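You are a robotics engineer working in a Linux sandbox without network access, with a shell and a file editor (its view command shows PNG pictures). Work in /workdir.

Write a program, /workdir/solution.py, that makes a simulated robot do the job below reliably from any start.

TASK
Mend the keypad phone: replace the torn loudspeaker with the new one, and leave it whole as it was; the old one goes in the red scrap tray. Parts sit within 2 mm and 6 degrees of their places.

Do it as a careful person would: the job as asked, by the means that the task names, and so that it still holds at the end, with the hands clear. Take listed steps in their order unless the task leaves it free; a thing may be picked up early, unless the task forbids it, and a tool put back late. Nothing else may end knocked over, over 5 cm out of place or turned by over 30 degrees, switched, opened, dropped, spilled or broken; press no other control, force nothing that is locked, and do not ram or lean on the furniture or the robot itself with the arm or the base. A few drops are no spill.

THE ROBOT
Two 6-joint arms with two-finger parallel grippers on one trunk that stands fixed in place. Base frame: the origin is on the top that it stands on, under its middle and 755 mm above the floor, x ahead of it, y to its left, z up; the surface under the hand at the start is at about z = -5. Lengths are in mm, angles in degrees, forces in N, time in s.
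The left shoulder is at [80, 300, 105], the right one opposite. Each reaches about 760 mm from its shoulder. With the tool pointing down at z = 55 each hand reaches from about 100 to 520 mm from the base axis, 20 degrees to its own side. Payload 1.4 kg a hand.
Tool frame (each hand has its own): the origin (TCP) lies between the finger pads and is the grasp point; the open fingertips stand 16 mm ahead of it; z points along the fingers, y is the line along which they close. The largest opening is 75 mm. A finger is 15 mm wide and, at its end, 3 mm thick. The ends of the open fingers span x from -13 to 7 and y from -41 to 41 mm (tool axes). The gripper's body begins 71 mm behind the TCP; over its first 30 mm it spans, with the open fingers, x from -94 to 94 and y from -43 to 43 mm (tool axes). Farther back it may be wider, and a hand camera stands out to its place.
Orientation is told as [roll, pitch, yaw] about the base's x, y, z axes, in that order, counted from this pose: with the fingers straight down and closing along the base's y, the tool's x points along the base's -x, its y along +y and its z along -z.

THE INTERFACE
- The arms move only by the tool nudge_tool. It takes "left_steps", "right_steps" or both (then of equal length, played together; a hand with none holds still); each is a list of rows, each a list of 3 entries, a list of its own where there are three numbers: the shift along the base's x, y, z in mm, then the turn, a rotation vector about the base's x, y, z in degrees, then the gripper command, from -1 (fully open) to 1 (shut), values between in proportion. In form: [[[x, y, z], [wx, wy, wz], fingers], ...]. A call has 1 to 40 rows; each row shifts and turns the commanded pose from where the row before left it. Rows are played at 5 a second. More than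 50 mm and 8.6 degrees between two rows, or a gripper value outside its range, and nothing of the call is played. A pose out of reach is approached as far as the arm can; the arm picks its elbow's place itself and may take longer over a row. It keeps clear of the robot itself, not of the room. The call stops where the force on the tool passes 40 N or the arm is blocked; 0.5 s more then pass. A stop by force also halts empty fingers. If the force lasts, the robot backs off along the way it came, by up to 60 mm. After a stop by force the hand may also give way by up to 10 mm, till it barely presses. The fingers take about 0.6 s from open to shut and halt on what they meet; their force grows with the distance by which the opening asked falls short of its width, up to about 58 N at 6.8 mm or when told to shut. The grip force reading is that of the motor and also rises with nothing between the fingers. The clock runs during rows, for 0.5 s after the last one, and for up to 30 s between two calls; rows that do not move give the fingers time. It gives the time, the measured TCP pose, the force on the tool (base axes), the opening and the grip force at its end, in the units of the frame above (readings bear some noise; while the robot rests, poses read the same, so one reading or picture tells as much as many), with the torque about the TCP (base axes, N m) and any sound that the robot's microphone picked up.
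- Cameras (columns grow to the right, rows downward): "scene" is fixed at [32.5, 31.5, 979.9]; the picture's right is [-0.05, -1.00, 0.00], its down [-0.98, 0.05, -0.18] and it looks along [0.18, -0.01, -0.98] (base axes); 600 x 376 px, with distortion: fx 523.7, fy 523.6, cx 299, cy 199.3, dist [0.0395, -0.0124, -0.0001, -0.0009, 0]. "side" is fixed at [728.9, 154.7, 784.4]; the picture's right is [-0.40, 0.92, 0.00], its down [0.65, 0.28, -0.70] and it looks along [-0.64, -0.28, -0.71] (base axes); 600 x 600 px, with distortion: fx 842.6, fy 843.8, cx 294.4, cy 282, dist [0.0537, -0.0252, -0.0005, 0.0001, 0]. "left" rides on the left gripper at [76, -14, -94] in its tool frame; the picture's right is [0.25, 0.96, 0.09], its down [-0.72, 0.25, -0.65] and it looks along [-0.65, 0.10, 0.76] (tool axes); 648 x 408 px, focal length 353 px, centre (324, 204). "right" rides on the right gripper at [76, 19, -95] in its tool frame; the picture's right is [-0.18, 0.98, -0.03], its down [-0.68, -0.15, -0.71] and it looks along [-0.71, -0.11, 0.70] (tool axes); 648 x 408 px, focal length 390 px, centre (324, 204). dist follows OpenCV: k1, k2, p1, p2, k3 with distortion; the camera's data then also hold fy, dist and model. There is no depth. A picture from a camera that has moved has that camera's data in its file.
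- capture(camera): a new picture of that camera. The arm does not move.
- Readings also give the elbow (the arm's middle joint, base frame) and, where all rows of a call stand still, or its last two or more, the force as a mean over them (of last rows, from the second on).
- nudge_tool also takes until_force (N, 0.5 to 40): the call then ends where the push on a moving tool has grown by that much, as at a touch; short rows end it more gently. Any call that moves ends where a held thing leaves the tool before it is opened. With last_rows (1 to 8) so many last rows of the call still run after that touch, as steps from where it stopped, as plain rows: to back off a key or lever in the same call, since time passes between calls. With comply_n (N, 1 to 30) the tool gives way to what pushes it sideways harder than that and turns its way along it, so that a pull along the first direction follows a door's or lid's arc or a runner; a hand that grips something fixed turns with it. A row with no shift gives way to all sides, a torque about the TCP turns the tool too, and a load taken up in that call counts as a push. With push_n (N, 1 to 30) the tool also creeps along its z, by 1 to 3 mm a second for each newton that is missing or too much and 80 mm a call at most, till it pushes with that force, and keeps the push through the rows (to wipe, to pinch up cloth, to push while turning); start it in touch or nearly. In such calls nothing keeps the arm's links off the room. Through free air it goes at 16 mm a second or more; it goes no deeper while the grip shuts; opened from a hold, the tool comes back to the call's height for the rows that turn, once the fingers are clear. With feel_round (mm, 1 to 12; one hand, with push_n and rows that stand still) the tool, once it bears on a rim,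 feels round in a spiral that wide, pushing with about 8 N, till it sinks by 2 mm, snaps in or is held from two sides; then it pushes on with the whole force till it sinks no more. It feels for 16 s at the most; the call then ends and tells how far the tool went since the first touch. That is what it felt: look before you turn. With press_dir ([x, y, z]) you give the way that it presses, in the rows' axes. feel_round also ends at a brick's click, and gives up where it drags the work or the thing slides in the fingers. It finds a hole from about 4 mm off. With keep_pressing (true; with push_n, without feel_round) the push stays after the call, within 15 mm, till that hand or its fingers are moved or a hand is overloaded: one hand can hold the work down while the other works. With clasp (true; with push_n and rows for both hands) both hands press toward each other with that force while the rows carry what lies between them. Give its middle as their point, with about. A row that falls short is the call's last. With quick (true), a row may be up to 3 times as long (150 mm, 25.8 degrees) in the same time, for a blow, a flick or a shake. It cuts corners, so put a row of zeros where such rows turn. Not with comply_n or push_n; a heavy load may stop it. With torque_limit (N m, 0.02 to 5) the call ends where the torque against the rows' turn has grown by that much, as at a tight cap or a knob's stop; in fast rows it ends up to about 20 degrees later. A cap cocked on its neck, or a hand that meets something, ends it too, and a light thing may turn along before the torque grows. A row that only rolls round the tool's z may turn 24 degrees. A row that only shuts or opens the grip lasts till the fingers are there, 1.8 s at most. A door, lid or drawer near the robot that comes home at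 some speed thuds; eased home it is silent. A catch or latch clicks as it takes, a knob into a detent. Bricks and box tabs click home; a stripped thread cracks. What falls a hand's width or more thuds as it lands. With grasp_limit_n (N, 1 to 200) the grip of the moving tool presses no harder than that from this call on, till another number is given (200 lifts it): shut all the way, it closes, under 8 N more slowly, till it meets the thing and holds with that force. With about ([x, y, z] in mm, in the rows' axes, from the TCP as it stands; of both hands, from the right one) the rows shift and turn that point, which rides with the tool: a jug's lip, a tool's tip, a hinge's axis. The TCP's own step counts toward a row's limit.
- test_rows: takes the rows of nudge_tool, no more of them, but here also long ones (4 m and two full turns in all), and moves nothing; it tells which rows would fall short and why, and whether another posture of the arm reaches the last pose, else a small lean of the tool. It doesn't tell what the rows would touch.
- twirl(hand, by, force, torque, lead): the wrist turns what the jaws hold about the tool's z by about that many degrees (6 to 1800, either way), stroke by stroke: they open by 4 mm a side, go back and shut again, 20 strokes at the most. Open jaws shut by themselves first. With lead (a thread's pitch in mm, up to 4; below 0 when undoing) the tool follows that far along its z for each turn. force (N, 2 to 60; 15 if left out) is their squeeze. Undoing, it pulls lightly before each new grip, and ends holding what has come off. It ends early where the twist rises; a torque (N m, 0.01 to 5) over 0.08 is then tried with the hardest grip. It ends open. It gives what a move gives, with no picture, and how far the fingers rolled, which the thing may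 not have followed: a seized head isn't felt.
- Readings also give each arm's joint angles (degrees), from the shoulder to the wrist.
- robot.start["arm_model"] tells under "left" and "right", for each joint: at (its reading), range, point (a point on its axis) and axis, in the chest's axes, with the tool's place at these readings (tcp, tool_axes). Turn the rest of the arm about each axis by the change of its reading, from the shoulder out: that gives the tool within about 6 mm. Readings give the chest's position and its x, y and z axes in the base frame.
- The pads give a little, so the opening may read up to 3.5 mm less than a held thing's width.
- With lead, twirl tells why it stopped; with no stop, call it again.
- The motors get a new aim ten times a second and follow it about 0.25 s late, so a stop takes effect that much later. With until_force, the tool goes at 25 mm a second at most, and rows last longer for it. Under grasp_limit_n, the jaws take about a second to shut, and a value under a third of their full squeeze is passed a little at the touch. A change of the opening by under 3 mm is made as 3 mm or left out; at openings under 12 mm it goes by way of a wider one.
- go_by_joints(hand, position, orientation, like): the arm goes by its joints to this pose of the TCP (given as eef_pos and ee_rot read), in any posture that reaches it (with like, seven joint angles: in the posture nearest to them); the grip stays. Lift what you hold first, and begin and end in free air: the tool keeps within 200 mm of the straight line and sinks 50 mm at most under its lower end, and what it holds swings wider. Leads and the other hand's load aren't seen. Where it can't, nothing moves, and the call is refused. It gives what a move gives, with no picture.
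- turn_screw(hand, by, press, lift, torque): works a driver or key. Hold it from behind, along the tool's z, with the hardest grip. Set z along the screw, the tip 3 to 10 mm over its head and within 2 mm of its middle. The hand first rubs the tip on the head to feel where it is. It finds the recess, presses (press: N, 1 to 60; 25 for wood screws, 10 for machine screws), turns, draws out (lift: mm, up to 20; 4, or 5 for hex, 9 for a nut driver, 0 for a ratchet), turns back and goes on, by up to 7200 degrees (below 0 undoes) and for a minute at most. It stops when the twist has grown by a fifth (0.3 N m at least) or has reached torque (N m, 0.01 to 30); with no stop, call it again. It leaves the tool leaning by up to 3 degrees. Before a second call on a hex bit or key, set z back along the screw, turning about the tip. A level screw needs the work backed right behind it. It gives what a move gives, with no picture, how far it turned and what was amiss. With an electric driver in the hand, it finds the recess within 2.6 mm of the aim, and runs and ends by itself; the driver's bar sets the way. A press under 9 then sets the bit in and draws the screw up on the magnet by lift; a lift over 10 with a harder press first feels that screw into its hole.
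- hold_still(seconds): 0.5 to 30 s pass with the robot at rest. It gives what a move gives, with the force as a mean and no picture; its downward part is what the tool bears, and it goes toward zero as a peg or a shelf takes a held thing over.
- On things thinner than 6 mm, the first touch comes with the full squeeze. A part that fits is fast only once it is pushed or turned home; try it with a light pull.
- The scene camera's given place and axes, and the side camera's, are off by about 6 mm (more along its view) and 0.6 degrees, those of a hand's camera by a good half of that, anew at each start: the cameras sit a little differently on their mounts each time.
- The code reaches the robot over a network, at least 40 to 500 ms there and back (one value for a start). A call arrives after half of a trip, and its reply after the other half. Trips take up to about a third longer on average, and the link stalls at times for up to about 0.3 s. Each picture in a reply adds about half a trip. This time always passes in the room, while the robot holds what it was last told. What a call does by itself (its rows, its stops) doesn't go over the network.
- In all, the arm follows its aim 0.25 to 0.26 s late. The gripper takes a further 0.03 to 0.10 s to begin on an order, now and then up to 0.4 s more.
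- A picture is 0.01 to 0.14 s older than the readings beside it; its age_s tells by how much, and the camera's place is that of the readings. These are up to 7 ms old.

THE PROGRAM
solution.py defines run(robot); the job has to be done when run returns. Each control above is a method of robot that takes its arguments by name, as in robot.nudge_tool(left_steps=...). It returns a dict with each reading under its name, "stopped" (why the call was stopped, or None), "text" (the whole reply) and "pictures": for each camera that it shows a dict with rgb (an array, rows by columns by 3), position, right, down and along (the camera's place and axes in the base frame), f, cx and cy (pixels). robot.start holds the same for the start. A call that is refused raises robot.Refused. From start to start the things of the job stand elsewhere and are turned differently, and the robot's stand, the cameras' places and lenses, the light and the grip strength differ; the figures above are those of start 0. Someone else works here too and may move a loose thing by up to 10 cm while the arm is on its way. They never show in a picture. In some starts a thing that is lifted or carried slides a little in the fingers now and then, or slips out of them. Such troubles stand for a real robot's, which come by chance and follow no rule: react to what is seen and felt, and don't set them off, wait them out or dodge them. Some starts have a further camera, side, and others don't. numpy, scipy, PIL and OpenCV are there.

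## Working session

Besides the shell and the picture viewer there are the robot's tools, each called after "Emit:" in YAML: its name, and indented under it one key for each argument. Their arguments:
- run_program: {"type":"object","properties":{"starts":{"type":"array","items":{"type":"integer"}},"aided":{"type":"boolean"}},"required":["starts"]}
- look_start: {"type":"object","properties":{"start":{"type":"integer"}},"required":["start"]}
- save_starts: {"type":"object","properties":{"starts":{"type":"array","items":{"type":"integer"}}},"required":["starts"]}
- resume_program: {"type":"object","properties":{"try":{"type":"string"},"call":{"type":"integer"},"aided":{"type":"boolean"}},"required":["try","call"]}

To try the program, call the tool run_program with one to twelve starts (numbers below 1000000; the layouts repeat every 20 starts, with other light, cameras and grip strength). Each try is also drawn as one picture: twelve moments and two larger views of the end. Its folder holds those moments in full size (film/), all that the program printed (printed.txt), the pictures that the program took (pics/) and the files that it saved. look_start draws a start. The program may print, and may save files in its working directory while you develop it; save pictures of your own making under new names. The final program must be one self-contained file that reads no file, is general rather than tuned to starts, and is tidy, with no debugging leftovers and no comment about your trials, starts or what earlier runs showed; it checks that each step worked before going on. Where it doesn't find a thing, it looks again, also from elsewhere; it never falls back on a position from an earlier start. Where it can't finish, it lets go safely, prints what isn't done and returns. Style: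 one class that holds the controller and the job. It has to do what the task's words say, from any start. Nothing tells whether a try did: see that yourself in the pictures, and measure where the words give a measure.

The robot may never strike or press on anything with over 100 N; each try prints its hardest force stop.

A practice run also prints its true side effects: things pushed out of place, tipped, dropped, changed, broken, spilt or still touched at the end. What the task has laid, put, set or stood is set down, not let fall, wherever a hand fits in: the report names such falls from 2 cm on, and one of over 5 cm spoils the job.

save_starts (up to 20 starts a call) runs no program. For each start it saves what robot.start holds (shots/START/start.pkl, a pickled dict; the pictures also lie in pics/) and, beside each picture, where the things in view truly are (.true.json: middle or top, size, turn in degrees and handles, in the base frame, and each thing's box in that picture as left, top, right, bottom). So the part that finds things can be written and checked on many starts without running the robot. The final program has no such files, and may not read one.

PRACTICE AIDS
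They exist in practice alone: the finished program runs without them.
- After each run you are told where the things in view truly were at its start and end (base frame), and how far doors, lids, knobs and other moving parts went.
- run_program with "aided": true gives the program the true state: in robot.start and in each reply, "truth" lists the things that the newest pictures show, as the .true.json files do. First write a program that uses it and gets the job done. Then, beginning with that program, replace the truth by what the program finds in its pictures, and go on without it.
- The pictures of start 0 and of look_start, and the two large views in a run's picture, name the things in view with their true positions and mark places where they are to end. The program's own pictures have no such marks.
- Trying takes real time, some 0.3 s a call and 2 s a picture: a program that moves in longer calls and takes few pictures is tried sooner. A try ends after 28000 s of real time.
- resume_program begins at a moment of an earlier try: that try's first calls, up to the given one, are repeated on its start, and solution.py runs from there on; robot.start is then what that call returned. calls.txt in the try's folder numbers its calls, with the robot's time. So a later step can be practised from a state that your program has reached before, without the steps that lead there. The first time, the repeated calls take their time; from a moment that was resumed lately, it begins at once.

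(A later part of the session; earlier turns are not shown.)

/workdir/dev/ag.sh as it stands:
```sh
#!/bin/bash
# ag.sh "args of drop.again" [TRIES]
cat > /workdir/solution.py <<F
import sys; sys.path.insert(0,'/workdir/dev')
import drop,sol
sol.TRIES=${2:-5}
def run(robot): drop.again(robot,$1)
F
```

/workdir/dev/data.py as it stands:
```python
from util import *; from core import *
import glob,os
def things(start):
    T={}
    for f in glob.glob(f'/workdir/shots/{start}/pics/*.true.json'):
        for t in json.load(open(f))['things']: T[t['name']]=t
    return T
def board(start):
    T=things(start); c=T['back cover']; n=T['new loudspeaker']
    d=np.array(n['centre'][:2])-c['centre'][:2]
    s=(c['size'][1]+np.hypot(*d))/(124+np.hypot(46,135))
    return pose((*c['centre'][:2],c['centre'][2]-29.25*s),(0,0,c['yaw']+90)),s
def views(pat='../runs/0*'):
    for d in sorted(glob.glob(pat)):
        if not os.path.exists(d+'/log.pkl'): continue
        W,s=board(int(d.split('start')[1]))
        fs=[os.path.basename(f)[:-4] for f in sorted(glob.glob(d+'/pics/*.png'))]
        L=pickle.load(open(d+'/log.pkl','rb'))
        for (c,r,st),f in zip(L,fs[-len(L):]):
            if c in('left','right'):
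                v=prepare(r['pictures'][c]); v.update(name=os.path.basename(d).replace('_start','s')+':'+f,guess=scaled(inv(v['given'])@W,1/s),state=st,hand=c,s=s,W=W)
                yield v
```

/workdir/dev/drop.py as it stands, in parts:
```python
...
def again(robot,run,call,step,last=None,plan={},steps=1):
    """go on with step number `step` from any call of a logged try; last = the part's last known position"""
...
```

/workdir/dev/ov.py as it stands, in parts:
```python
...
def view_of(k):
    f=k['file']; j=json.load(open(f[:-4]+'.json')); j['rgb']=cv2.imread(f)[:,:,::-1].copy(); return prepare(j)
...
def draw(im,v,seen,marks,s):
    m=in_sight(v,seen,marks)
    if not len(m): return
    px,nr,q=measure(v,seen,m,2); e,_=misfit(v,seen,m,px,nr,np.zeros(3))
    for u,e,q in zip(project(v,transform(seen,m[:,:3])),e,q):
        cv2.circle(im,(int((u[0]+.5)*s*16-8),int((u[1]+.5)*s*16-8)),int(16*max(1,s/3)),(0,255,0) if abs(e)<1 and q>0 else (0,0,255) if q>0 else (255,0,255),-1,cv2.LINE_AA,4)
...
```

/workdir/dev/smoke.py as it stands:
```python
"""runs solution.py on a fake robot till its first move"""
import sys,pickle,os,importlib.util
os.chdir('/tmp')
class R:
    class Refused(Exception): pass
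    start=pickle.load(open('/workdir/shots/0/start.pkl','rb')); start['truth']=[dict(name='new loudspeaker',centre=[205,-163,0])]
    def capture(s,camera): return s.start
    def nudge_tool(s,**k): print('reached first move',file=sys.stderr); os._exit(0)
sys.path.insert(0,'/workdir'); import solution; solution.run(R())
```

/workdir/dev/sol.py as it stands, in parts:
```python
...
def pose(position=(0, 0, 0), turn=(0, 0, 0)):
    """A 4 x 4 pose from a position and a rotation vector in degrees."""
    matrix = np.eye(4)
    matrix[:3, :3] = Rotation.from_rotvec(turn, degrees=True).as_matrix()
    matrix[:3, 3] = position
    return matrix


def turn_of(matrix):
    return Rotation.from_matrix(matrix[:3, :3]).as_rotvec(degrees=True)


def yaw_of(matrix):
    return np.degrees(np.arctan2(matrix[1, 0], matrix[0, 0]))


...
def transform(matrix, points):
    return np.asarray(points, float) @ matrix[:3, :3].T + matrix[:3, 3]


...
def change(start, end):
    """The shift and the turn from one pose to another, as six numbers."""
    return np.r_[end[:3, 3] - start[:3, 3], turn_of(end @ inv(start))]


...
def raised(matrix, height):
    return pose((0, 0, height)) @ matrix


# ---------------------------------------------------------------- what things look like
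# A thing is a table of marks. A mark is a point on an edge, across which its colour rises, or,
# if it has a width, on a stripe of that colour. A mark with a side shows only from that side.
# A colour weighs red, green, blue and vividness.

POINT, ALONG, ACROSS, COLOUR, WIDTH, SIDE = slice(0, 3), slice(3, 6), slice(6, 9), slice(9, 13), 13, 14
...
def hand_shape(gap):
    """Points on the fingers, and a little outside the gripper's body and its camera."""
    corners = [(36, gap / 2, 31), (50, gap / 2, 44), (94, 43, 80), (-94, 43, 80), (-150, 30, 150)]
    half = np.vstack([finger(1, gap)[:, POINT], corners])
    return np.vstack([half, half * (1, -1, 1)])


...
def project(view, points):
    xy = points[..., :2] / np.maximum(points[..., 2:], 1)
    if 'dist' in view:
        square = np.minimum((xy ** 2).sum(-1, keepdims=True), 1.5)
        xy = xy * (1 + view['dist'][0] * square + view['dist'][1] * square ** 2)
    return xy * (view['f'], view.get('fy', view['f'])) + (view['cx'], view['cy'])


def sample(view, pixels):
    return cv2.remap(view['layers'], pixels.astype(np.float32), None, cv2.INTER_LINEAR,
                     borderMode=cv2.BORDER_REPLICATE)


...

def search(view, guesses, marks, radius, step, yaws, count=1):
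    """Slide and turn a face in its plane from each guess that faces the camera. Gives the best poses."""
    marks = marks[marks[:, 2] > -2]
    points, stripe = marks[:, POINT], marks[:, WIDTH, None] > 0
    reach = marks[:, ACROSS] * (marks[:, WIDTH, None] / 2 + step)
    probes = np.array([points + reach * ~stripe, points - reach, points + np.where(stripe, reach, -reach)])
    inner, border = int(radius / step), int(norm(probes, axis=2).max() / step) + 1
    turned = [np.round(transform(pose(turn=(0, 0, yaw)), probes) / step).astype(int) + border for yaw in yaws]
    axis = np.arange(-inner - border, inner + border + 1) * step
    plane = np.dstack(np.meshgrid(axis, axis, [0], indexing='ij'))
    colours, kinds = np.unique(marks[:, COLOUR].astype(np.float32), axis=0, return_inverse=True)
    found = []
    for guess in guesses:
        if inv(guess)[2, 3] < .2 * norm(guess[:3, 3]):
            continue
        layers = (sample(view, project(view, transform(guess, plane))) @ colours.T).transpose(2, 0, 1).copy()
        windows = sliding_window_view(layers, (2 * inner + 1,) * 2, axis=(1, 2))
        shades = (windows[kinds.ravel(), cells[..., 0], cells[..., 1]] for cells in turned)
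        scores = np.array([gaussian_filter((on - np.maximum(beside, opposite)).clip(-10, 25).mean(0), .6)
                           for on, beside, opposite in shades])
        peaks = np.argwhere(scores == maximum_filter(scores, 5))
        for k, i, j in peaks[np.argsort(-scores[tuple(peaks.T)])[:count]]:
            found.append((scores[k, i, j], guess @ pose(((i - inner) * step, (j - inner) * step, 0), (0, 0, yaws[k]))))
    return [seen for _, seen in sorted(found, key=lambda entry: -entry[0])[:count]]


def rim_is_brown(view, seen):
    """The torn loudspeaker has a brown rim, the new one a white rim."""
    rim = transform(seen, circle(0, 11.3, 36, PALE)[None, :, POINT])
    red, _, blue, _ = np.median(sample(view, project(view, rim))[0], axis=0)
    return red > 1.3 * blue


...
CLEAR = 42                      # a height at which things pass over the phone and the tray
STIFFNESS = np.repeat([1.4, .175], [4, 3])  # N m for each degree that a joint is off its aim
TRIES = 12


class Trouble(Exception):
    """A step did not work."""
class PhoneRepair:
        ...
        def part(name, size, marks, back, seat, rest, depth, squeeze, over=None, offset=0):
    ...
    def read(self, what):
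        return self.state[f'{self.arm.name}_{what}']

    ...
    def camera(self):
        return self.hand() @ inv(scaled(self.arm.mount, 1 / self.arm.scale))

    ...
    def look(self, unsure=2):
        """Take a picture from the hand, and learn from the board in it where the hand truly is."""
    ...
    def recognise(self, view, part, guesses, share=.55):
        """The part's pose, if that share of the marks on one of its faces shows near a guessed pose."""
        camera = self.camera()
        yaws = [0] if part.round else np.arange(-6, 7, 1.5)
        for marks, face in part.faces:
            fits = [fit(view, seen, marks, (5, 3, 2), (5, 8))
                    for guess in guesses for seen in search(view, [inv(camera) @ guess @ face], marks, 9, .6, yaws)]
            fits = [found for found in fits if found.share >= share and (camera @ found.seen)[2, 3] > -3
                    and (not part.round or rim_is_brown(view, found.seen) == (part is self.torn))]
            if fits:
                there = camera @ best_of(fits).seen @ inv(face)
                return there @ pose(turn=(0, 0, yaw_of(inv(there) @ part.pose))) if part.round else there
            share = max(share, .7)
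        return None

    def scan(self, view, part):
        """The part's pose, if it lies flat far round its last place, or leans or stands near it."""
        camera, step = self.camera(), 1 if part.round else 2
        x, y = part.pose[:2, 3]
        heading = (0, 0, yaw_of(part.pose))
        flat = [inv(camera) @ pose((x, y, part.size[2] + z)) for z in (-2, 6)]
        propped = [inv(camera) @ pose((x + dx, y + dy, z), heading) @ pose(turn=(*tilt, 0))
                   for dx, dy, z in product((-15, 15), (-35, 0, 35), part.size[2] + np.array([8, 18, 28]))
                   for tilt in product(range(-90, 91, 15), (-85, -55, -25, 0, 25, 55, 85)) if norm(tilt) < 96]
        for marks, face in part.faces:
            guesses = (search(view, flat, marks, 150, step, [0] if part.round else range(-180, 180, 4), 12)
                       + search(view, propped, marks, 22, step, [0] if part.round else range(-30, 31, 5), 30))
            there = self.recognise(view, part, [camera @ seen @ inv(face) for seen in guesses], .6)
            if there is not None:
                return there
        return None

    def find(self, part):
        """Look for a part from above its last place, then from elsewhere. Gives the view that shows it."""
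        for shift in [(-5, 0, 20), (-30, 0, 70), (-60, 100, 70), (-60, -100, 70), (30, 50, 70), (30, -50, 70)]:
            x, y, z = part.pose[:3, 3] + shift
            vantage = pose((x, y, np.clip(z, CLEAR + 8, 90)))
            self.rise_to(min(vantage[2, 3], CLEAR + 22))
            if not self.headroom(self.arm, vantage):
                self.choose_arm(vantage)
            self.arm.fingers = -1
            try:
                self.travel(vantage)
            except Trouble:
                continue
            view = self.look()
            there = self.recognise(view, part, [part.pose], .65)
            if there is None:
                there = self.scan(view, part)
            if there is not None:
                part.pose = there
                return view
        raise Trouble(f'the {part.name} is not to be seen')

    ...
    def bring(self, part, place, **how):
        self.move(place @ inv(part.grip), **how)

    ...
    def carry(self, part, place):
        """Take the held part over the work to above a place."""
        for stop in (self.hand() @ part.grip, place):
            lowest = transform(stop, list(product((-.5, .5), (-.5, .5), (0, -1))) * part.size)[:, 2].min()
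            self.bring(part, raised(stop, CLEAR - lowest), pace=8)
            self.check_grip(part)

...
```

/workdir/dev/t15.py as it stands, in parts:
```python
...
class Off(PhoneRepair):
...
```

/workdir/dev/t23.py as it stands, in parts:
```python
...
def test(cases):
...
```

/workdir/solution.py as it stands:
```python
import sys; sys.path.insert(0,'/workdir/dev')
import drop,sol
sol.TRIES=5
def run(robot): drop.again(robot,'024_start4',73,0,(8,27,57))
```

```bash
cd /workdir/dev && sed -i 's/share = max(share, .7)$/share = max(share, .78)/' tail.py && sed -i 's/p\.width/p.span/g' drop.py && cat head.py tail.py > sol.py && grep -n "max(share" sol.py && bash log.sh 024_start4 66 80 | cut -c1-200; cat log.sh; python smoke.py 2>&1 | tail -3
```

```text
559:            share = max(share, .78)
 66 !! None ['heard: pop'] F [0.8, -2.9, -2.9] lag [-3 -4.2 14.2]
 66 > carry cover t=88.9
 68 look l hits 181 hand [-2.9 -0.7 45.7 -1.4 0.4 0] dbias [-0.7 -0.6 0.2 -0.1 -0.1 -0.1] gap 54.3
 68 see cover 0.99 [-3.3 -0.6 54.3 -1.7 0.7 0.1] inhand [-0.4 -0.1 8.5 -0.3 0.3 0.1]
 69 DROP cover [6.2 27 56.3 -0.9 0.2 0.1]
 71 > let_go cover t=96
 73 > find cover t=98.9
 76 look l hits 187 hand [4.3 35.2 77.2 0.1 -0.2 0] dbias [1.6 0.9 -0.5 0.1 -0.2 0.2] gap 75
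 76 see cover 0.32 None 
 76 see cover 0.41 None 
 78 look l hits 238 hand [-20.5 32.3 91.1 -0.3 -0.5 -0.1] dbias [-0.8 -1.2 0.2 -0.1 0.2 0] gap 75
 78 see cover 0.36 None 
 78 see cover 0.41 None 
 80 look l hits 256 hand [-51.9 92.1 90.2 -0.4 -0.4 -0.2] dbias [-1.3 -0.2 0.2 0 -0.1 -0.3] gap 75
 80 see cover 0.28 None 
 80 see cover 0.35 None 
#!/bin/bash
# log.sh RUN from to
awk -v a=${2:-0} -v b=${3:-99999} '$1+0>=a && $1+0<=b && $1 ~ /^[0-9]+$/' /workdir/runs/$1/out.txt | tr -s ' ' | sed 's/\[ /[/g; s/loudspeaker//; s/back cover/cover/; s/-0\.0/0/g; s/\.0\b//g'
reached first move
```

Emit:
resume_program:
  try: "024_start4"
  call: 73
  aided: true

```text
start 4: the program ran to its end; ended at 559 s after 80 calls; force stops 0; side effects: none; picture: runs/025_start4/film.png
truly, at the start (base frame, mm): new loudspeaker middle [225.0, -93.0, 15.0], turned -82.0 degrees; phone body middle [251.0, 50.0, 25.0], turned -82.0 degrees; back cover middle [251.0, 50.0, 34.0], turned -82.0 degrees; red scrap tray top [328.0, -78.0, 8.0], turned -82.0 degrees; print key middle [518.0, 233.0, 80.0], slid to -0.0 (shut 0.0, open 2.0); sponge middle [293.0, -219.0, 13.0]; parcel scale tare button middle [531.0, -264.0, 16.0], slid to -0.0 (shut 0.0, open 2.0); label printer middle [533.0, 263.0, 38.0], turned -83.0 degrees; label printer lid middle [582.0, 269.0, 83.0], turned to -0.0 degrees (shut 0.0, open 105.0); empty yellow-topped sleeve middle [246.0, 334.0, -1.0]; label roll middle [582.0, 269.0, 44.0], turned -83.0 degrees; parcel scale middle [598.0, -187.0, 6.0], turned -74.0 degrees; scrap tray middle [328.0, -78.0, 15.0], turned -82.0 degrees; bare phone case middle [201.0, 445.0, 3.0], turned -74.0 degrees; curing lamp drawer middle [533.0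, 82.0, 11.0], slid to 0.0 (shut 0.0, open 175.0); curing lamp start key middle [508.0, 47.0, 60.0], slid to -0.0 (shut 0.0, open 2.0)
truly, at the end (base frame, mm): new loudspeaker middle [225.0, -93.0, 15.0], turned -82.0 degrees; phone battery middle [224.0, 46.0, 32.0], turned -82.0 degrees; phone body middle [251.0, 50.0, 25.0], turned -82.0 degrees; speaker shield middle [282.0, 54.0, 33.0], turned -82.0 degrees; back cover middle [251.0, 97.0, 31.0], turned 98.0 degrees; red scrap tray top [328.0, -78.0, 8.0], turned -82.0 degrees; repair board middle [293.0, 56.0, 11.0], turned -82.0 degrees; scrap tray middle [328.0, -78.0, 15.0], turned -82.0 degrees; sponge middle [293.0, -219.0, 13.0]; parcel scale tare button middle [531.0, -264.0, 16.0], slid to -0.0 (shut 0.0, open 2.0); curing lamp start key middle [508.0, 47.0, 60.0], slid to -0.0 (shut 0.0, open 2.0); parcel scale middle [598.0, -187.0, 6.0], turned -74.0 degrees; curing lamp drawer middle [533.0, 82.0, 11.0], slid to 0.0 (shut 0.0, open 175.0); curing lamp middle [569.0, 86.0, 28.0], turned -83.0 degrees; print key middle [518.0, 233.0, 80.0], slid to -0.0 (shut 0.0, open 2.0); empty yellow-topped sleeve middle [246.0, 334.0, -1.0]
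truly, parts that move: print key slides from 0 (shut) to 2 (open) mm: -0 at the start, -0 to -0 on the way, -0 at the end; parcel scale tare button slides from 0 (shut) to 2 (open) mm: -0 at the start, -0 to -0 on the way, -0 at the end; label printer lid turns from 0 (shut) to 105 (open) degrees: -0 at the start, -0 to -0 on the way, -0 at the end; curing lamp drawer slides from 0 (shut) to 175 (open) mm: 0 at the start, 0 to 0 on the way, 0 at the end; curing lamp start key slides from 0 (shut) to 2 (open) mm: -0 at the start, -0 to -0 on the way, -0 at the end
Trying again: the back cover is not to be seen.
Trying again: the back cover is not to be seen.
Trying again: the back cover is not to be seen.
Giving up the back cover does not go to its place 
calls 153 looks 30 sim 559.2 real 658 clicks 0
```

```bash
cd /workdir/dev && bash log.sh 025_start4 73 90 | cut -c1-200; cat ov.py; RAW=1 python ov.py 025_start 4:76,4:78,4:80,4:82,4:84,4:86 1 3
```

```text
 73 > attempt cover t=98.9
 73 > find cover t=98.9
 77 look l hits 178 hand [5.7 28.4 78.3 -0.2 -0.5 0.3] dbias [1.5 0.9 -0.2 0.2 -0.1 0.2] gap 75
 80 look l hits 238 hand [-23.7 26.2 89.4 -0.2 0.1 -0.3] dbias [-1 -1.3 -0.3 -0.2 0.3 0.1] gap 75
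 83 look l hits 251 hand [-52.1 128.9 90.1 0.2 -0.4 0] dbias [0.2 0.8 0.1 0.1 -0.5 -0.2] gap 75
 85 look l hits 262 hand [-52.5 -74.6 88.2 -0.3 0.6 0.1] dbias [-1.4 -2.9 -0.7 -0.6 1.1 0.1] gap 75
 87 look l hits 220 hand [40.9 80 89.9 0.8 -0.7 0.2] dbias [2.5 4.8 0.9 1 -1 -0.2] gap 75
 90 look l hits 149 hand [37.5 -24.4 90.5 -0.6 0.5 0.1] dbias [0.2 -1.3 -0.5 -0.3 0.3 0.2] gap 75
 90 > let_go cover t=175.9
 90 > release cover t=175.9
"""overlay: python3 dev/ov.py RUN call,call,.. [zoom] [ncols] [crop] -> view/a.png"""
import sys,json,pickle,glob,os,functools; sys.path.insert(0,'/workdir/dev')
from sol import *
import sol
from util import up,grid
@functools.cache
def log(run):
    L=pickle.load(open(f'/workdir/runs/{run}/dbg.pkl','rb'))
    fs=sorted(glob.glob(f'/workdir/runs/{run}/pics/*.png'),key=lambda f:int(os.path.basename(f).split('_')[0]))
    for h in('left','right'):
        f=[x for x in fs if x.endswith(h+'.png')]; l=[k for k in L['looks'] if k['arm']==h]
        for k,x in zip(l[::-1],f[::-1]): k['file']=x
    return L
def view_of(k):
    f=k['file']; j=json.load(open(f[:-4]+'.json')); j['rgb']=cv2.imread(f)[:,:,::-1].copy(); return prepare(j)
def look(run,n): return min(log(run)['looks'],key=lambda k:abs(k['n']-n))
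MARKS={'back cover':'COVER','shield':'SHIELD','torn loudspeaker':'TORN_SPEAKER','new loudspeaker':'NEW_SPEAKER','phone':'INSIDE'}
def draw(im,v,seen,marks,s):
    m=in_sight(v,seen,marks)
    if not len(m): return
    px,nr,q=measure(v,seen,m,2); e,_=misfit(v,seen,m,px,nr,np.zeros(3))
    for u,e,q in zip(project(v,transform(seen,m[:,:3])),e,q):
        cv2.circle(im,(int((u[0]+.5)*s*16-8),int((u[1]+.5)*s*16-8)),int(16*max(1,s/3)),(0,255,0) if abs(e)<1 and q>0 else (0,0,255) if q>0 else (255,0,255),-1,cv2.LINE_AA,4)
if __name__=='__main__':
    a=sys.argv+[None]*5; s=float(a[3] or 1); ims=[]
    for n in a[2].split(','):
        run=a[1]
        if ':' in n: run,n=a[1]+n.split(':')[0],n.split(':')[1]
        k=look(run,int(n)); v=view_of(k); im=up(v['rgb'],s)
        if not os.environ.get('RAW'):
            draw(im,v,k['seen'],MAT,s)
            for p in k['parts']: draw(im,v,p['seen'],getattr(sol,MARKS[p['name']]),s)
        if a[5]:
            r=int(int(a[5])*s); c=(project(v,k['parts'][-1]['seen'][:3,3])*s).astype(int)+r
            im=np.pad(im,((r,r),(r,r),(0,0)))[c[1]-r:c[1]+r,c[0]-r:c[0]+r].copy()
        cv2.putText(im,f"{run[9:]}:{k['n']}",(5,18),0,.6,(0,255,255),2); ims.append(im)
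    cv2.imwrite('/workdir/view/a.png',grid(ims,int(a[4] or 2)))
```

```bash
cd /workdir/dev && RAW=1 python ov.py 025_start 4:77,4:80,4:83,4:85,4:87,4:90 1 3; cat t23.py
```

```text
from t15 import *
import time
np.set_printoptions(precision=1,suppress=True,linewidth=200)
NM={'cover':'back cover','shield':'speaker shield','torn':'torn loudspeaker','new':'new loudspeaker'}
def test(cases):
  ims=[]
  for run,n,name,last in cases:
    d=Off(); p=getattr(d,name); p.pose=pose(last); k=look(run,n); v=view_of(k); d.cam=inv(k['seen']); W,s=data.board(int(run[9:])%20); t=k['truth'][NM[name]]
    t0=time.time(); T=d.scan(v,p); im=up(v['rgb'],1.5); o=''
    c=transform(inv(W),t['centre'])/s
    if T is not None:
        for m,f in p.faces:
            S=k['seen']@T@f
            if inv(S)[2,3]>0: 
                sh=fit(v,S,m,(2,),(.01,.01)).share; o+=f' {sh:.2f}'
                if sh>.5: draw(im,v,S,m,1.5)
    print(run[9:],k['n'],name,'true',c,t['tilt'],'found',None if T is None else (transform(T,(0,0,-p.size[2]/2)),round(tilt_of(T)),round(yaw_of(T))),o,f'{time.time()-t0:.0f}s')
    u=(project(v,transform(k['seen'],c))*1.5).astype(int).clip(0,(971,611))+200; ims.append(np.pad(im,((200,200),(200,200),(0,0)))[u[1]-200:u[1]+200,u[0]-150:u[0]+150])
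  cv2.imwrite('../view/a.png',grid(ims,5))
if __name__=='__main__':
  test([('024_start1',143,'shield',(28,17,51)),('024_start1',146,'shield',(28,17,51)),('024_start3',174,'torn',(22,-24,49)),('024_start3',177,'torn',(22,-24,49)),
      ('024_start4',75,'cover',(8,27,57)),('024_start4',78,'cover',(8,27,57)),('024_start4',81,'cover',(8,27,57)),('024_start4',160,'cover',(8,50,57)),('024_start5',138,'shield',(28,37,51)),('024_start0',559,'cover',(22,50,57))])
```

View /workdir/view/a.png

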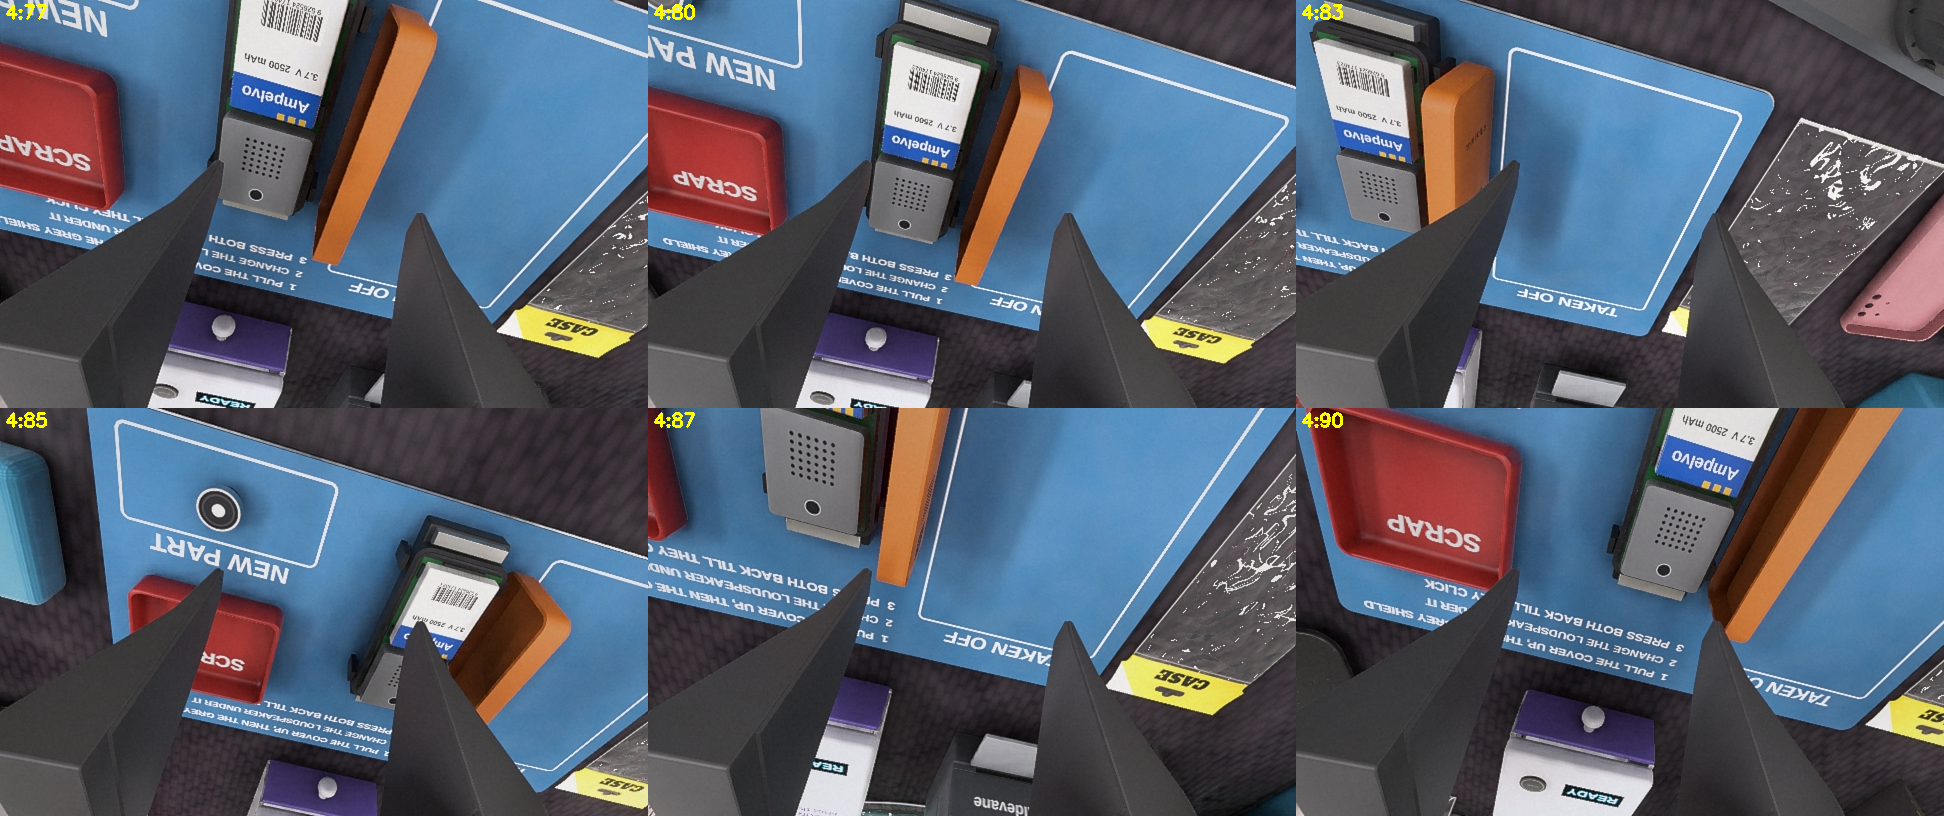

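```bash
cd /workdir/dev && python - <<'E'
s=open('tail.py').read()
s=s.replace("""        for shift in [(-5, 0, 20), (-30, 0, 70), (-60, 100, 70), (-60, -100, 70), (30, 50, 70), (30, -50, 70)]:
            x, y, z = part.pose[:3, 3] + shift
            vantage = pose((x, y, np.clip(z, CLEAR + 8, 90)))
""","""        for *shift, roll in VANTAGES:
            x, y, z = part.pose[:3, 3] + shift
            vantage = pose((x, y, np.clip(z, CLEAR + 8, 90)), (roll, 0, 0))
""")
s=s.replace("""TRIES = 12
""","""TRIES = 12
VANTAGES = [(-5, 0, 20, 0), (-30, 0, 70, 0), (-25, 70, 70, -35), (-25, -50, 70, 35),
            (30, 50, 70, 0), (30, -50, 70, 0), (-70, 0, 70, 0)]  # x, y and z from a lost part, and the hand's roll
""")
open('tail.py','w').write(s)
E
cat head.py tail.py > sol.py; bash ag.sh "'024_start4',73,0,(8,27,57)" 3; python smoke.py 2>&1 | tail -1
```

```text
reached first move
```

Emit:
resume_program:
  try: "024_start4"
  call: 73
  aided: true

```text
start 4: the program ran to its end; ended at 403 s after 55 calls; force stops 0; side effects: none; picture: runs/026_start4/film.png
truly, at the start (base frame, mm): new loudspeaker middle [225.0, -93.0, 15.0], turned -82.0 degrees; phone body middle [251.0, 50.0, 25.0], turned -82.0 degrees; back cover middle [251.0, 50.0, 34.0], turned -82.0 degrees; red scrap tray top [328.0, -78.0, 8.0], turned -82.0 degrees; print key middle [518.0, 233.0, 80.0], slid to -0.0 (shut 0.0, open 2.0); sponge middle [293.0, -219.0, 13.0]; parcel scale tare button middle [531.0, -264.0, 16.0], slid to -0.0 (shut 0.0, open 2.0); label printer middle [533.0, 263.0, 38.0], turned -83.0 degrees; label printer lid middle [582.0, 269.0, 83.0], turned to -0.0 degrees (shut 0.0, open 105.0); empty yellow-topped sleeve middle [246.0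, 334.0, -1.0]; label roll middle [582.0, 269.0, 44.0], turned -83.0 degrees; parcel scale middle [598.0, -187.0, 6.0], turned -74.0 degrees; scrap tray middle [328.0, -78.0, 15.0], turned -82.0 degrees; bare phone case middle [201.0, 445.0, 3.0], turned -74.0 degrees; curing lamp drawer middle [533.0, 82.0, 11.0], slid to 0.0 (shut 0.0, open 175.0); curing lamp start key middle [508.0, 47.0, 60.0], slid to -0.0 (shut 0.0, open 2.0)
truly, at the end (base frame, mm): new loudspeaker middle [225.0, -93.0, 15.0], turned -82.0 degrees; phone battery middle [224.0, 46.0, 32.0], turned -82.0 degrees; phone body middle [251.0, 50.0, 25.0], turned -82.0 degrees; speaker shield middle [282.0, 54.0, 33.0], turned -82.0 degrees; back cover middle [251.0, 97.0, 31.0], turned 98.0 degrees; red scrap tray top [328.0, -78.0, 8.0], turned -82.0 degrees; repair board middle [293.0, 56.0, 11.0], turned -82.0 degrees; sponge middle [293.0, -219.0, 13.0]; parcel scale tare button middle [531.0, -264.0, 16.0], slid to -0.0 (shut 0.0, open 2.0); scrap tray middle [328.0, -78.0, 15.0], turned -82.0 degrees; parcel scale middle [598.0, -187.0, 6.0], turned -74.0 degrees; empty yellow-topped sleeve middle [246.0, 334.0, -1.0]; curing lamp start key middle [508.0, 47.0, 60.0], slid to -0.0 (shut 0.0, open 2.0); curing lamp drawer middle [533.0, 82.0, 11.0], slid to 0.0 (shut 0.0, open 175.0); curing lamp middle [569.0, 86.0, 28.0], turned -83.0 degrees; bare phone case middle [201.0, 445.0, 3.0], turned -74.0 degrees
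truly, parts that move: print key slides from 0 (shut) to 2 (open) mm: -0 at the start, -0 to -0 on the way, -0 at the end; parcel scale tare button slides from 0 (shut) to 2 (open) mm: -0 at the start, -0 to -0 on the way, -0 at the end; label printer lid turns from 0 (shut) to 105 (open) degrees: -0 at the start, -0 to -0 on the way, -0 at the end; curing lamp drawer slides from 0 (shut) to 175 (open) mm: 0 at the start, 0 to 0 on the way, 0 at the end; curing lamp start key slides from 0 (shut) to 2 (open) mm: -0 at the start, -0 to -0 on the way, -0 at the end
Trying again: the back cover is not to be seen.
Trying again: the back cover is not to be seen.
Trying again: the back cover is not to be seen.
Giving up the back cover does not go to its place 
calls 128 looks 21 sim 402.4 real 433 clicks 0
```

```bash
cd /workdir/dev && bash log.sh 026_start4 73 92 | cut -c1-200; RAW=1 python ov.py 026_start 4:82,4:85 1.3 2; cat t15.py | head -30
```

```text
 73 > attempt cover t=98.9
 73 > find cover t=98.9
 77 look l hits 178 hand [5.7 28.4 78.3 -0.2 -0.5 0.3] dbias [1.5 0.9 -0.2 0.2 -0.1 0.2] gap 75
 80 look l hits 237 hand [-23.6 26.3 89.8 -0.2 0.1 -0.2] dbias [-0.8 -1.3 -0.4 -0.2 0.2 0] gap 75
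 82 look l hits 269 hand [-16.5 104.6 92.9 -33 -2.7 -0.2] dbias [1.5 8 2.3 1.8 -2.4 0.3] gap 75
 84 look l hits 234 hand [-20.6 -32 86.8 6.6 -7.1 2.6] dbias [-3.7 -10.5 -2.7 -2 3.4 -0.2] gap 75
 86 look l hits 218 hand [42.9 82.1 90.6 1.6 -1.8 0] dbias [3.5 5.5 0.8 1 -1.5 -0.2] gap 75
 88 look l hits 148 hand [39.1 -22.3 89.7 -0.9 -0.1 0] dbias [-0.1 -1.8 -0.3 -0.5 0.3 0.2] gap 75
 90 look l hits 253 hand [-62.7 24.8 90.2 -0.4 0.5 -0.2] dbias [-2.7 -2.3 -0.4 -0.4 0.5 0] gap 75
 90 > let_go cover t=190
 90 > release cover t=190
 92 > find cover t=203.2
from ov import *
import data
from unittest.mock import MagicMock
class Off(PhoneRepair):
    def __init__(s,st=0):
        r=MagicMock(); r.start=pickle.load(open(f'/workdir/shots/{st}/start.pkl','rb')); r.capture=lambda camera:r.start; super().__init__(r)
    def camera(s): return s.cam
if __name__=='__main__':
  d=Off(); d.cover.pose=d.cover.rest
  for run in [os.path.basename(x) for x in sorted(glob.glob('/workdir/runs/018*')) if not x.endswith('12')]:
    W,s=data.board(int(run[9:])); o=[]; sh=[]; zs=[]
    for k in log(run)['looks']:
        d.cam=inv(k['seen'])
        for p in k['parts'][-1:]:
            if p['ok'] and p['name'][0]=='t':
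                v=view_of(k); f=fit(v,search(v,[k['seen']@p['guess']],TORN_SPEAKER,9,.6,[0])[0],TORN_SPEAKER,(5,3,2),(5,8)); sh.append(f.share); z=(d.cam@f.seen)[2,3]
                if z<36: zs.append(round(z,1))
        if k['hand'][1,3]<-100 and k['hand'][0,3]>0:
            v=view_of(k); d.tray=pose((57,-135,11)); d.find_tray(v); T=k['truth']['scrap tray']; t=transform(inv(W),T['centre'])[:2]/s
            o.append('%.0f,%.0f:%.0fx%.0f'%(*(v['tray'][0]-t),*sorted(v['tray'][1])))
    print(run[9:],(np.array(T['size'][:2])/s).round(),o[0],*o[-2:],round(min(sh),2),*zs)
  o=[]
  for st in range(20):
    d=Off(st); d.find_board(); W,s=data.board(st); o.append(round(norm(change(W,d.board)[[0,1,5]])))
  print(o)
```

View /workdir/view/a.png

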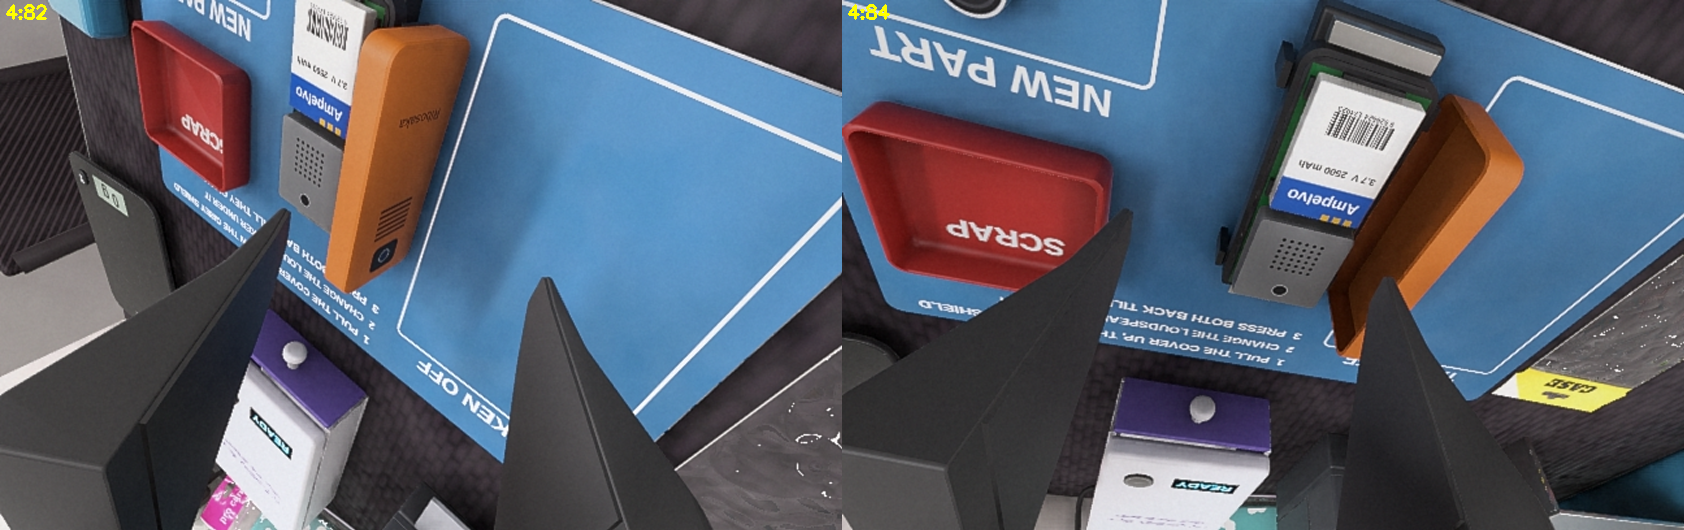

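```bash
cd /workdir/dev && cat > t25.py <<'E'
from t23 import *
run,n='026_start4',82
d=Off(); p=d.cover; p.pose=pose((8,27,57)); k=look(run,n); v=view_of(k); d.cam=inv(k['seen']); W,s=data.board(4); t=k['truth']['back cover']
c=transform(inv(W),t['centre'])/s; print(c,t['tilt'],t['yaw']-yaw_of(W)+90)
T=pose(c,(-90,0,0))@pose((0,0,7.3)); S=k['seen']@T
print('facing',inv(S)[2,3]/norm(S[:3,3]))
f=fit(v,S,COVER,(5,3,2),(5,8)); print(f.share,change(T,d.cam@f.seen))
for g in search(v,[S],COVER,22,2,range(-30,31,5),3): print(change(T,d.cam@g))
for g in search(v,[S],COVER,9,.6,np.arange(-6,7,1.5),3): print(change(T,d.cam@g))
im=up(v['rgb'],3); draw(im,v,f.seen,COVER,3); cv2.imwrite('../view/a.png',im[:800,600:1200])
E
python t25.py
```

```text
[ 6.4 45.7 26.3] 90 180.0
facing 0.4565467056658553
0.9857142857142858 [-0.1 -0.1  0.5 -1.  -0.1 -0.5]
[-2. -0.  2. -0. -0. -0.]
[-6. -0. 18. -0. -0. -0.]
[ 0. -0. 10. -0. 10.  0.]
[-0.6 -0.   1.8 -0.   1.5 -0. ]
[-3.6  0.   2.4 -0.   1.5 -0. ]
[-0.6  0.  -7.2 -0.  -1.5 -0. ]
```

View /workdir/view/a.png

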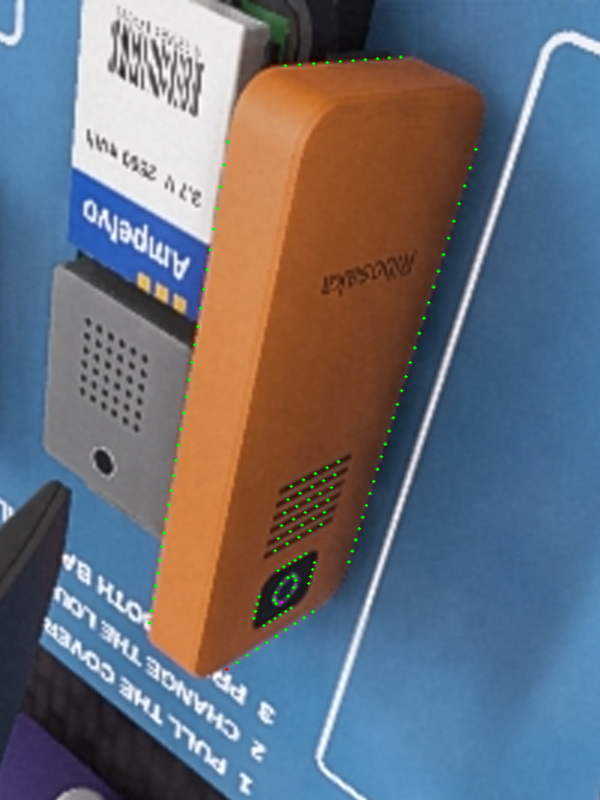

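```bash
cd /workdir/dev && python - <<'E'
s=open('tail.py').read()
old=s[s.index("        propped = [inv(camera)"):s.index("        for marks, face in part.faces:\n            guesses = (search")]
new='''        propped = []
        for tilt in product(range(-90, 91, 15), (-85, -55, -35, -15, 0, 15, 35, 55, 85)):
            leaning = pose((x, y, 0), (0, 0, yaw_of(part.pose))) @ pose(turn=(*tilt, 0))
            heights = corners(leaning, part.size)[:, 2]
            propped += [inv(camera) @ pose((dx, dy, ground - heights.min())) @ leaning
                        for dx, dy, ground in product((-15, 15), range(-48, 49, 12), (0, 12, 24))
                        if norm(tilt) < 96 and ground + np.ptp(heights) < 62]
'''
s=s.replace(old,new).replace("        heading = (0, 0, yaw_of(part.pose))\n","")
s=s.replace("""            lowest = transform(stop, list(product((-.5, .5), (-.5, .5), (0, -1))) * part.size)[:, 2].min()
            self.bring(part, raised(stop, CLEAR - lowest), pace=8)
""","""            self.bring(part, raised(stop, CLEAR - corners(stop, part.size)[:, 2].min()), pace=8)
""")
open('tail.py','w').write(s)
s=open('head.py').read()
s=s.replace('''    return pose((0, 0, height)) @ matrix

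''','''    return pose((0, 0, height)) @ matrix


def corners(top, size):
    return transform(top, list(product((-.5, .5), (-.5, .5), (0, -1))) * size)

''',1)
s=s.replace("""    corners = [(36, gap / 2, 31)""","""    body = [(36, gap / 2, 31)""").replace("[:, POINT], corners])","[:, POINT], body])")
open('head.py','w').write(s)
E
cat head.py tail.py > sol.py; cat > t26.py <<'E'
from t23 import *
test([('026_start4',82,'cover',(8,27,57)),('026_start4',84,'cover',(8,27,57)),('026_start4',77,'cover',(8,27,57)),('024_start1',143,'shield',(28,17,51)),('024_start3',174,'torn',(22,-24,49)),
      ('024_start4',160,'cover',(8,50,57)),('024_start5',138,'shield',(28,37,51)),('024_start0',559,'cover',(22,50,57))])
E
python t26.py
```

```text
4 82 cover true [ 6.4 45.7 26.3] 90 found None  10s
4 84 cover true [ 6.4 45.7 26.3] 90 found None  10s
4 77 cover true [ 6.4 45.7 26.3] 90 found None  10s
1 143 shield true [17.1 59.4 14.2] 151 found (array([17.8, 60.5, 13.5]), 151, 0)  0.90 15s
3 174 torn true [ 16.  -59.1   3. ] 180 found (array([ 14.9, -58.7,   4.9]), 3, 0)  0.00 1.00 8s
4 160 cover true [ 6.5 81.4  6.7] 180 found (array([ 6.2, 81.9,  7.6]), 180, 180)  1.00 9s
5 138 shield true [28.1 41.5 17.1] 38 found (array([28.5, 41.8, 16.9]), 37, 1)  0.95 8s
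0 559 cover true [23.1 52.  18.6] 27 found (array([22.5, 52.5, 17.8]), 27, -4)  0.86 5s
```

```bash
cd /workdir/dev && cat > t27.py <<'E'
from t23 import *
import sol
run,n='026_start4',82
d=Off(); p=d.cover; p.pose=pose((8,27,57)); k=look(run,n); v=view_of(k); d.cam=inv(k['seen'])
def rec(view,part,guesses,share):
    for g in guesses[12:28]: print(np.r_[g[:3,3],turn_of(g)])
    raise SystemExit
d.recognise=rec; d.scan(v,p)
E
python t27.py
```

```text
[  5.   50.   33.7 -75.   -0.    0. ]
[  5.   50.   33.7 -75.   -0.    0. ]
[ -3.   58.   39.3 -60.   -0.    0. ]
[  5.   48.3  27.4 -15.   -0.    0. ]
[  5.   48.3  27.4 -15.   -0.    0. ]
[  7.   36.   15.1 -60.   -0.    0. ]
[  7.   36.   15.1 -60.   -0.    0. ]
[  3.   51.   33.1 -15.   -0.    0. ]
[  3.   51.   33.1 -15.   -0.    0. ]
[  1.   58.   39.3 -60.   -0.    0. ]
[  5.  52.  29. -60.  -0.   0.]
[  5.  52.  29. -60.  -0.   0.]
[  5.   50.3  30.1 -45.    0.    0. ]
[  5.   50.3  30.1 -45.    0.    0. ]
[11.  41.  26.6  0.   0.   0. ]
[11.  41.  26.6  0.   0.   0. ]
```

```bash
cd /workdir/dev && python - <<'E'
s=open('head.py').read()
old=s[s.index("def search(view"):s.index("def rim_is_brown")]
new='''def search(view, guesses, marks, radius, step, yaws, count=1):
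    """Slide and turn a face in its plane from each guess that faces the camera. Gives the best poses."""
    points, stripe = marks[:, POINT], marks[:, WIDTH, None] > 0
    reach = marks[:, ACROSS] * (marks[:, WIDTH, None] / 2 + step)
    probes = [points + reach * ~stripe, points - reach, points + np.where(stripe, reach, -reach)]
    turns = [pose(turn=(0, 0, yaw)) for yaw in yaws]
    probes = np.array([transform(turn, probes) for turn in turns])
    sides = np.array([transform(turn, marks[:, ACROSS] * marks[:, SIDE, None]) for turn in turns])
    colours, kinds = np.unique(marks[:, COLOUR].astype(np.float32), axis=0, return_inverse=True)
    inner, found = int(radius / step), []
    for guess in guesses:
        eye = inv(guess)[:3, 3]
        if eye[2] < .25 * norm(eye):
            continue
        cells = np.round((probes - probes[..., 2:] * eye / eye[2]) / step).astype(int)
        border = abs(cells).max()
        axis = np.arange(-inner - border, inner + border + 1) * step
        plane = np.dstack(np.meshgrid(axis, axis, [0], indexing='ij'))
        layers = (sample(view, project(view, transform(guess, plane))) @ colours.T).transpose(2, 0, 1).copy()
        windows = sliding_window_view(layers, (2 * inner + 1,) * 2, axis=(1, 2))
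        shades = (windows[kinds.ravel()[shown], at[:, shown, 0], at[:, shown, 1]]
                  for at, shown in zip(cells + border, ((eye - probes[:, 0]) * sides).sum(2) >= 0))
        scores = np.array([gaussian_filter((on - np.maximum(beside, opposite)).clip(-10, 25).mean(0), .6)
                           for on, beside, opposite in shades])
        peaks = np.argwhere(scores == maximum_filter(scores, 5))
        for k, i, j in peaks[np.argsort(-scores[tuple(peaks.T)])[:count]]:
            found.append((scores[k, i, j], guess @ pose(((i - inner) * step, (j - inner) * step, 0)) @ turns[k]))
    return [seen for _, seen in sorted(found, key=lambda entry: -entry[0])[:count]]


'''
s=s.replace(old,new)
open('head.py','w').write(s)
E
cat head.py tail.py > sol.py; python t27.py | head -8; python t26.py
```

```text
[ 27.  39.   5. -90.  -0.   0.]
[  5.   53.6  20.2 -75.   -0.    0. ]
[  9.  51.  23. -90.  -0.   0.]
[ 15.   47.   16.8 -60.   -0.    0. ]
[  5.   53.6  20.2 -75.   -0.    0. ]
[  9.  51.  23. -90.  -0.   0.]
[ 15.   47.   16.8 -60.   -0.    0. ]
[ 15.   44.2  23.1 -30.   -0.    0. ]
4 82 cover true [ 6.4 45.7 26.3] 90 found (array([ 6.3, 45.6, 26.9]), 91, 0)  0.99 4s
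4 84 cover true [ 6.4 45.7 26.3] 90 found None  10s
4 77 cover true [ 6.4 45.7 26.3] 90 found None  10s
1 143 shield true [17.1 59.4 14.2] 151 found (array([17.8, 60.5, 13.5]), 151, 0)  0.90 16s
3 174 torn true [ 16.  -59.1   3. ] 180 found (array([ 14.9, -58.7,   4.9]), 3, 0)  0.00 1.00 9s
4 160 cover true [ 6.5 81.4  6.7] 180 found (array([ 6.2, 81.9,  7.6]), 180, 0)  1.00 10s
5 138 shield true [28.1 41.5 17.1] 38 found (array([28.3, 41.8, 17.2]), 37, 0)  0.95 10s
0 559 cover true [23.1 52.  18.6] 27 found (array([22.5, 52.5, 17.8]), 27, -4)  0.86 4s
```

```bash
cd /workdir/dev && for c in 0:378 0:556 1:141 2:300 3:172 4:160 5:136; do s=${c%:*}; n=${c#*:}; echo "$c: $(bash log.sh 024_start$s $((n-4)) $((n+3)) | grep '> find' | head -2 | tr '\n' ' ')"; done
cat > cases.py <<'E'
"""dev stub: resume cases, told apart by the clock"""
import sys,re; sys.path.insert(0,'/workdir/dev')
import drop,sol
sol.TRIES=6
CASES=[('024_start4',73,0,(8,27,57)),('024_start0',378,5,(35,58,57)),('024_start0',556,5,(22,50,57)),('024_start1',141,1,(28,17,51)),('024_start2',300,3,(-2,-45,49)),
       ('024_start3',172,2,(22,-24,49)),('024_start4',160,0,(8,80,57)),('024_start5',136,1,(28,37,51))]
def clock(run,n):
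    for l in open(f'/workdir/runs/{run}/calls.txt'):
        m=re.match(r'\s*(\d+)\D+([\d.]+)',l)
        if m and int(m[1])==n: return float(m[2])
def run(robot): drop.again(robot,*min(CASES,key=lambda c:abs(clock(*c[:2])-robot.start['clock'])))
E
sed -n '73,75p' ../runs/024_start4/calls.txt | cut -c1-150; python -c "
import cases
print([cases.clock(*c[:2]) for c in cases.CASES])"
```

```text
0:378:  376 > find cover t=373.6 
0:556:  556 > find cover t=530.1 
1:141:  141 > find shield t=189.5 
2:300:  300 > find new  t=400.9 
3:172:  172 > find torn  t=190.7 
4:160: 
5:136:  136 > find shield t=138.8 
73 98.9 s nudge_tool
74 100.5 s nudge_tool
75 101.5 s nudge_tool
[98.9, 375.4, 530.1, 189.5, 400.9, 190.7, 266.5, 138.8]
```

```bash
cd /workdir/dev && bash log.sh 024_start4 140 175 | grep '> find'; sed -i "s/'024_start0',378/'024_start0',376/" cases.py; cp cases.py ../solution.py; python smoke.py 2>&1 | tail -1
```

```text
 150 > find cover t=247.6
reached first move
```

Emit:
resume_program:
  try: "024_start4"
  call: 73
  aided: true

```text
start 4: the program ran to its end; ended at 401 s after 196 calls; force stops 0; side effects: none; picture: runs/027_start4/film.png
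truly, at the start (base frame, mm): new loudspeaker middle [225.0, -93.0, 15.0], turned -82.0 degrees; phone body middle [251.0, 50.0, 25.0], turned -82.0 degrees; back cover middle [251.0, 50.0, 34.0], turned -82.0 degrees; red scrap tray top [328.0, -78.0, 8.0], turned -82.0 degrees; print key middle [518.0, 233.0, 80.0], slid to -0.0 (shut 0.0, open 2.0); sponge middle [293.0, -219.0, 13.0]; parcel scale tare button middle [531.0, -264.0, 16.0], slid to -0.0 (shut 0.0, open 2.0); label printer middle [533.0, 263.0, 38.0], turned -83.0 degrees; label printer lid middle [582.0, 269.0, 83.0], turned to -0.0 degrees (shut 0.0, open 105.0); empty yellow-topped sleeve middle [246.0, 334.0, -1.0]; label roll middle [582.0, 269.0, 44.0], turned -83.0 degrees; parcel scale middle [598.0, -187.0, 6.0], turned -74.0 degrees; scrap tray middle [328.0, -78.0, 15.0], turned -82.0 degrees; bare phone case middle [201.0, 445.0, 3.0], turned -74.0 degrees; curing lamp drawer middle [533.0, 82.0, 11.0], slid to 0.0 (shut 0.0, open 175.0); curing lamp start key middle [508.0, 47.0, 60.0], slid to -0.0 (shut 0.0, open 2.0)
truly, at the end (base frame, mm): new loudspeaker middle [225.0, -93.0, 15.0], turned -82.0 degrees; phone battery middle [224.0, 46.0, 32.0], turned -82.0 degrees; phone body middle [251.0, 50.0, 25.0], turned -82.0 degrees; speaker shield middle [282.0, 54.0, 33.0], turned -82.0 degrees; back cover middle [295.0, 154.0, 11.0], turned -82.0 degrees; red scrap tray top [328.0, -78.0, 8.0], turned -82.0 degrees; repair board middle [293.0, 56.0, 11.0], turned -82.0 degrees; sponge middle [293.0, -219.0, 13.0]; parcel scale tare button middle [531.0, -264.0, 16.0], slid to -0.0 (shut 0.0, open 2.0); empty yellow-topped sleeve middle [246.0, 334.0, -1.0]; curing lamp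 start key middle [508.0, 47.0, 60.0], slid to -0.0 (shut 0.0, open 2.0); scrap tray middle [328.0, -78.0, 15.0], turned -82.0 degrees; parcel scale middle [598.0, -187.0, 6.0], turned -74.0 degrees; curing lamp drawer middle [533.0, 82.0, 11.0], slid to 0.0 (shut 0.0, open 175.0); label printer middle [533.0, 263.0, 38.0], turned -83.0 degrees; curing lamp middle [569.0, 86.0, 28.0], turned -83.0 degrees
truly, parts that move: print key slides from 0 (shut) to 2 (open) mm: -0 at the start, -0 to -0 on the way, -0 at the end; parcel scale tare button slides from 0 (shut) to 2 (open) mm: -0 at the start, -0 to -0 on the way, -0 at the end; label printer lid turns from 0 (shut) to 105 (open) degrees: -0 at the start, -0 to -0 on the way, -0 at the end; curing lamp drawer slides from 0 (shut) to 175 (open) mm: 0 at the start, 0 to 0 on the way, 0 at the end; curing lamp start key slides from 0 (shut) to 2 (open) mm: -0 at the start, -0 to -0 on the way, -0 at the end
Trying again: the back cover lay awkwardly.
Trying again: the back cover lay awkwardly.
Trying again: the back cover lay awkwardly.
Giving up the back cover does not go to its place 
calls 269 looks 46 sim 401.1 real 358 clicks 0
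```

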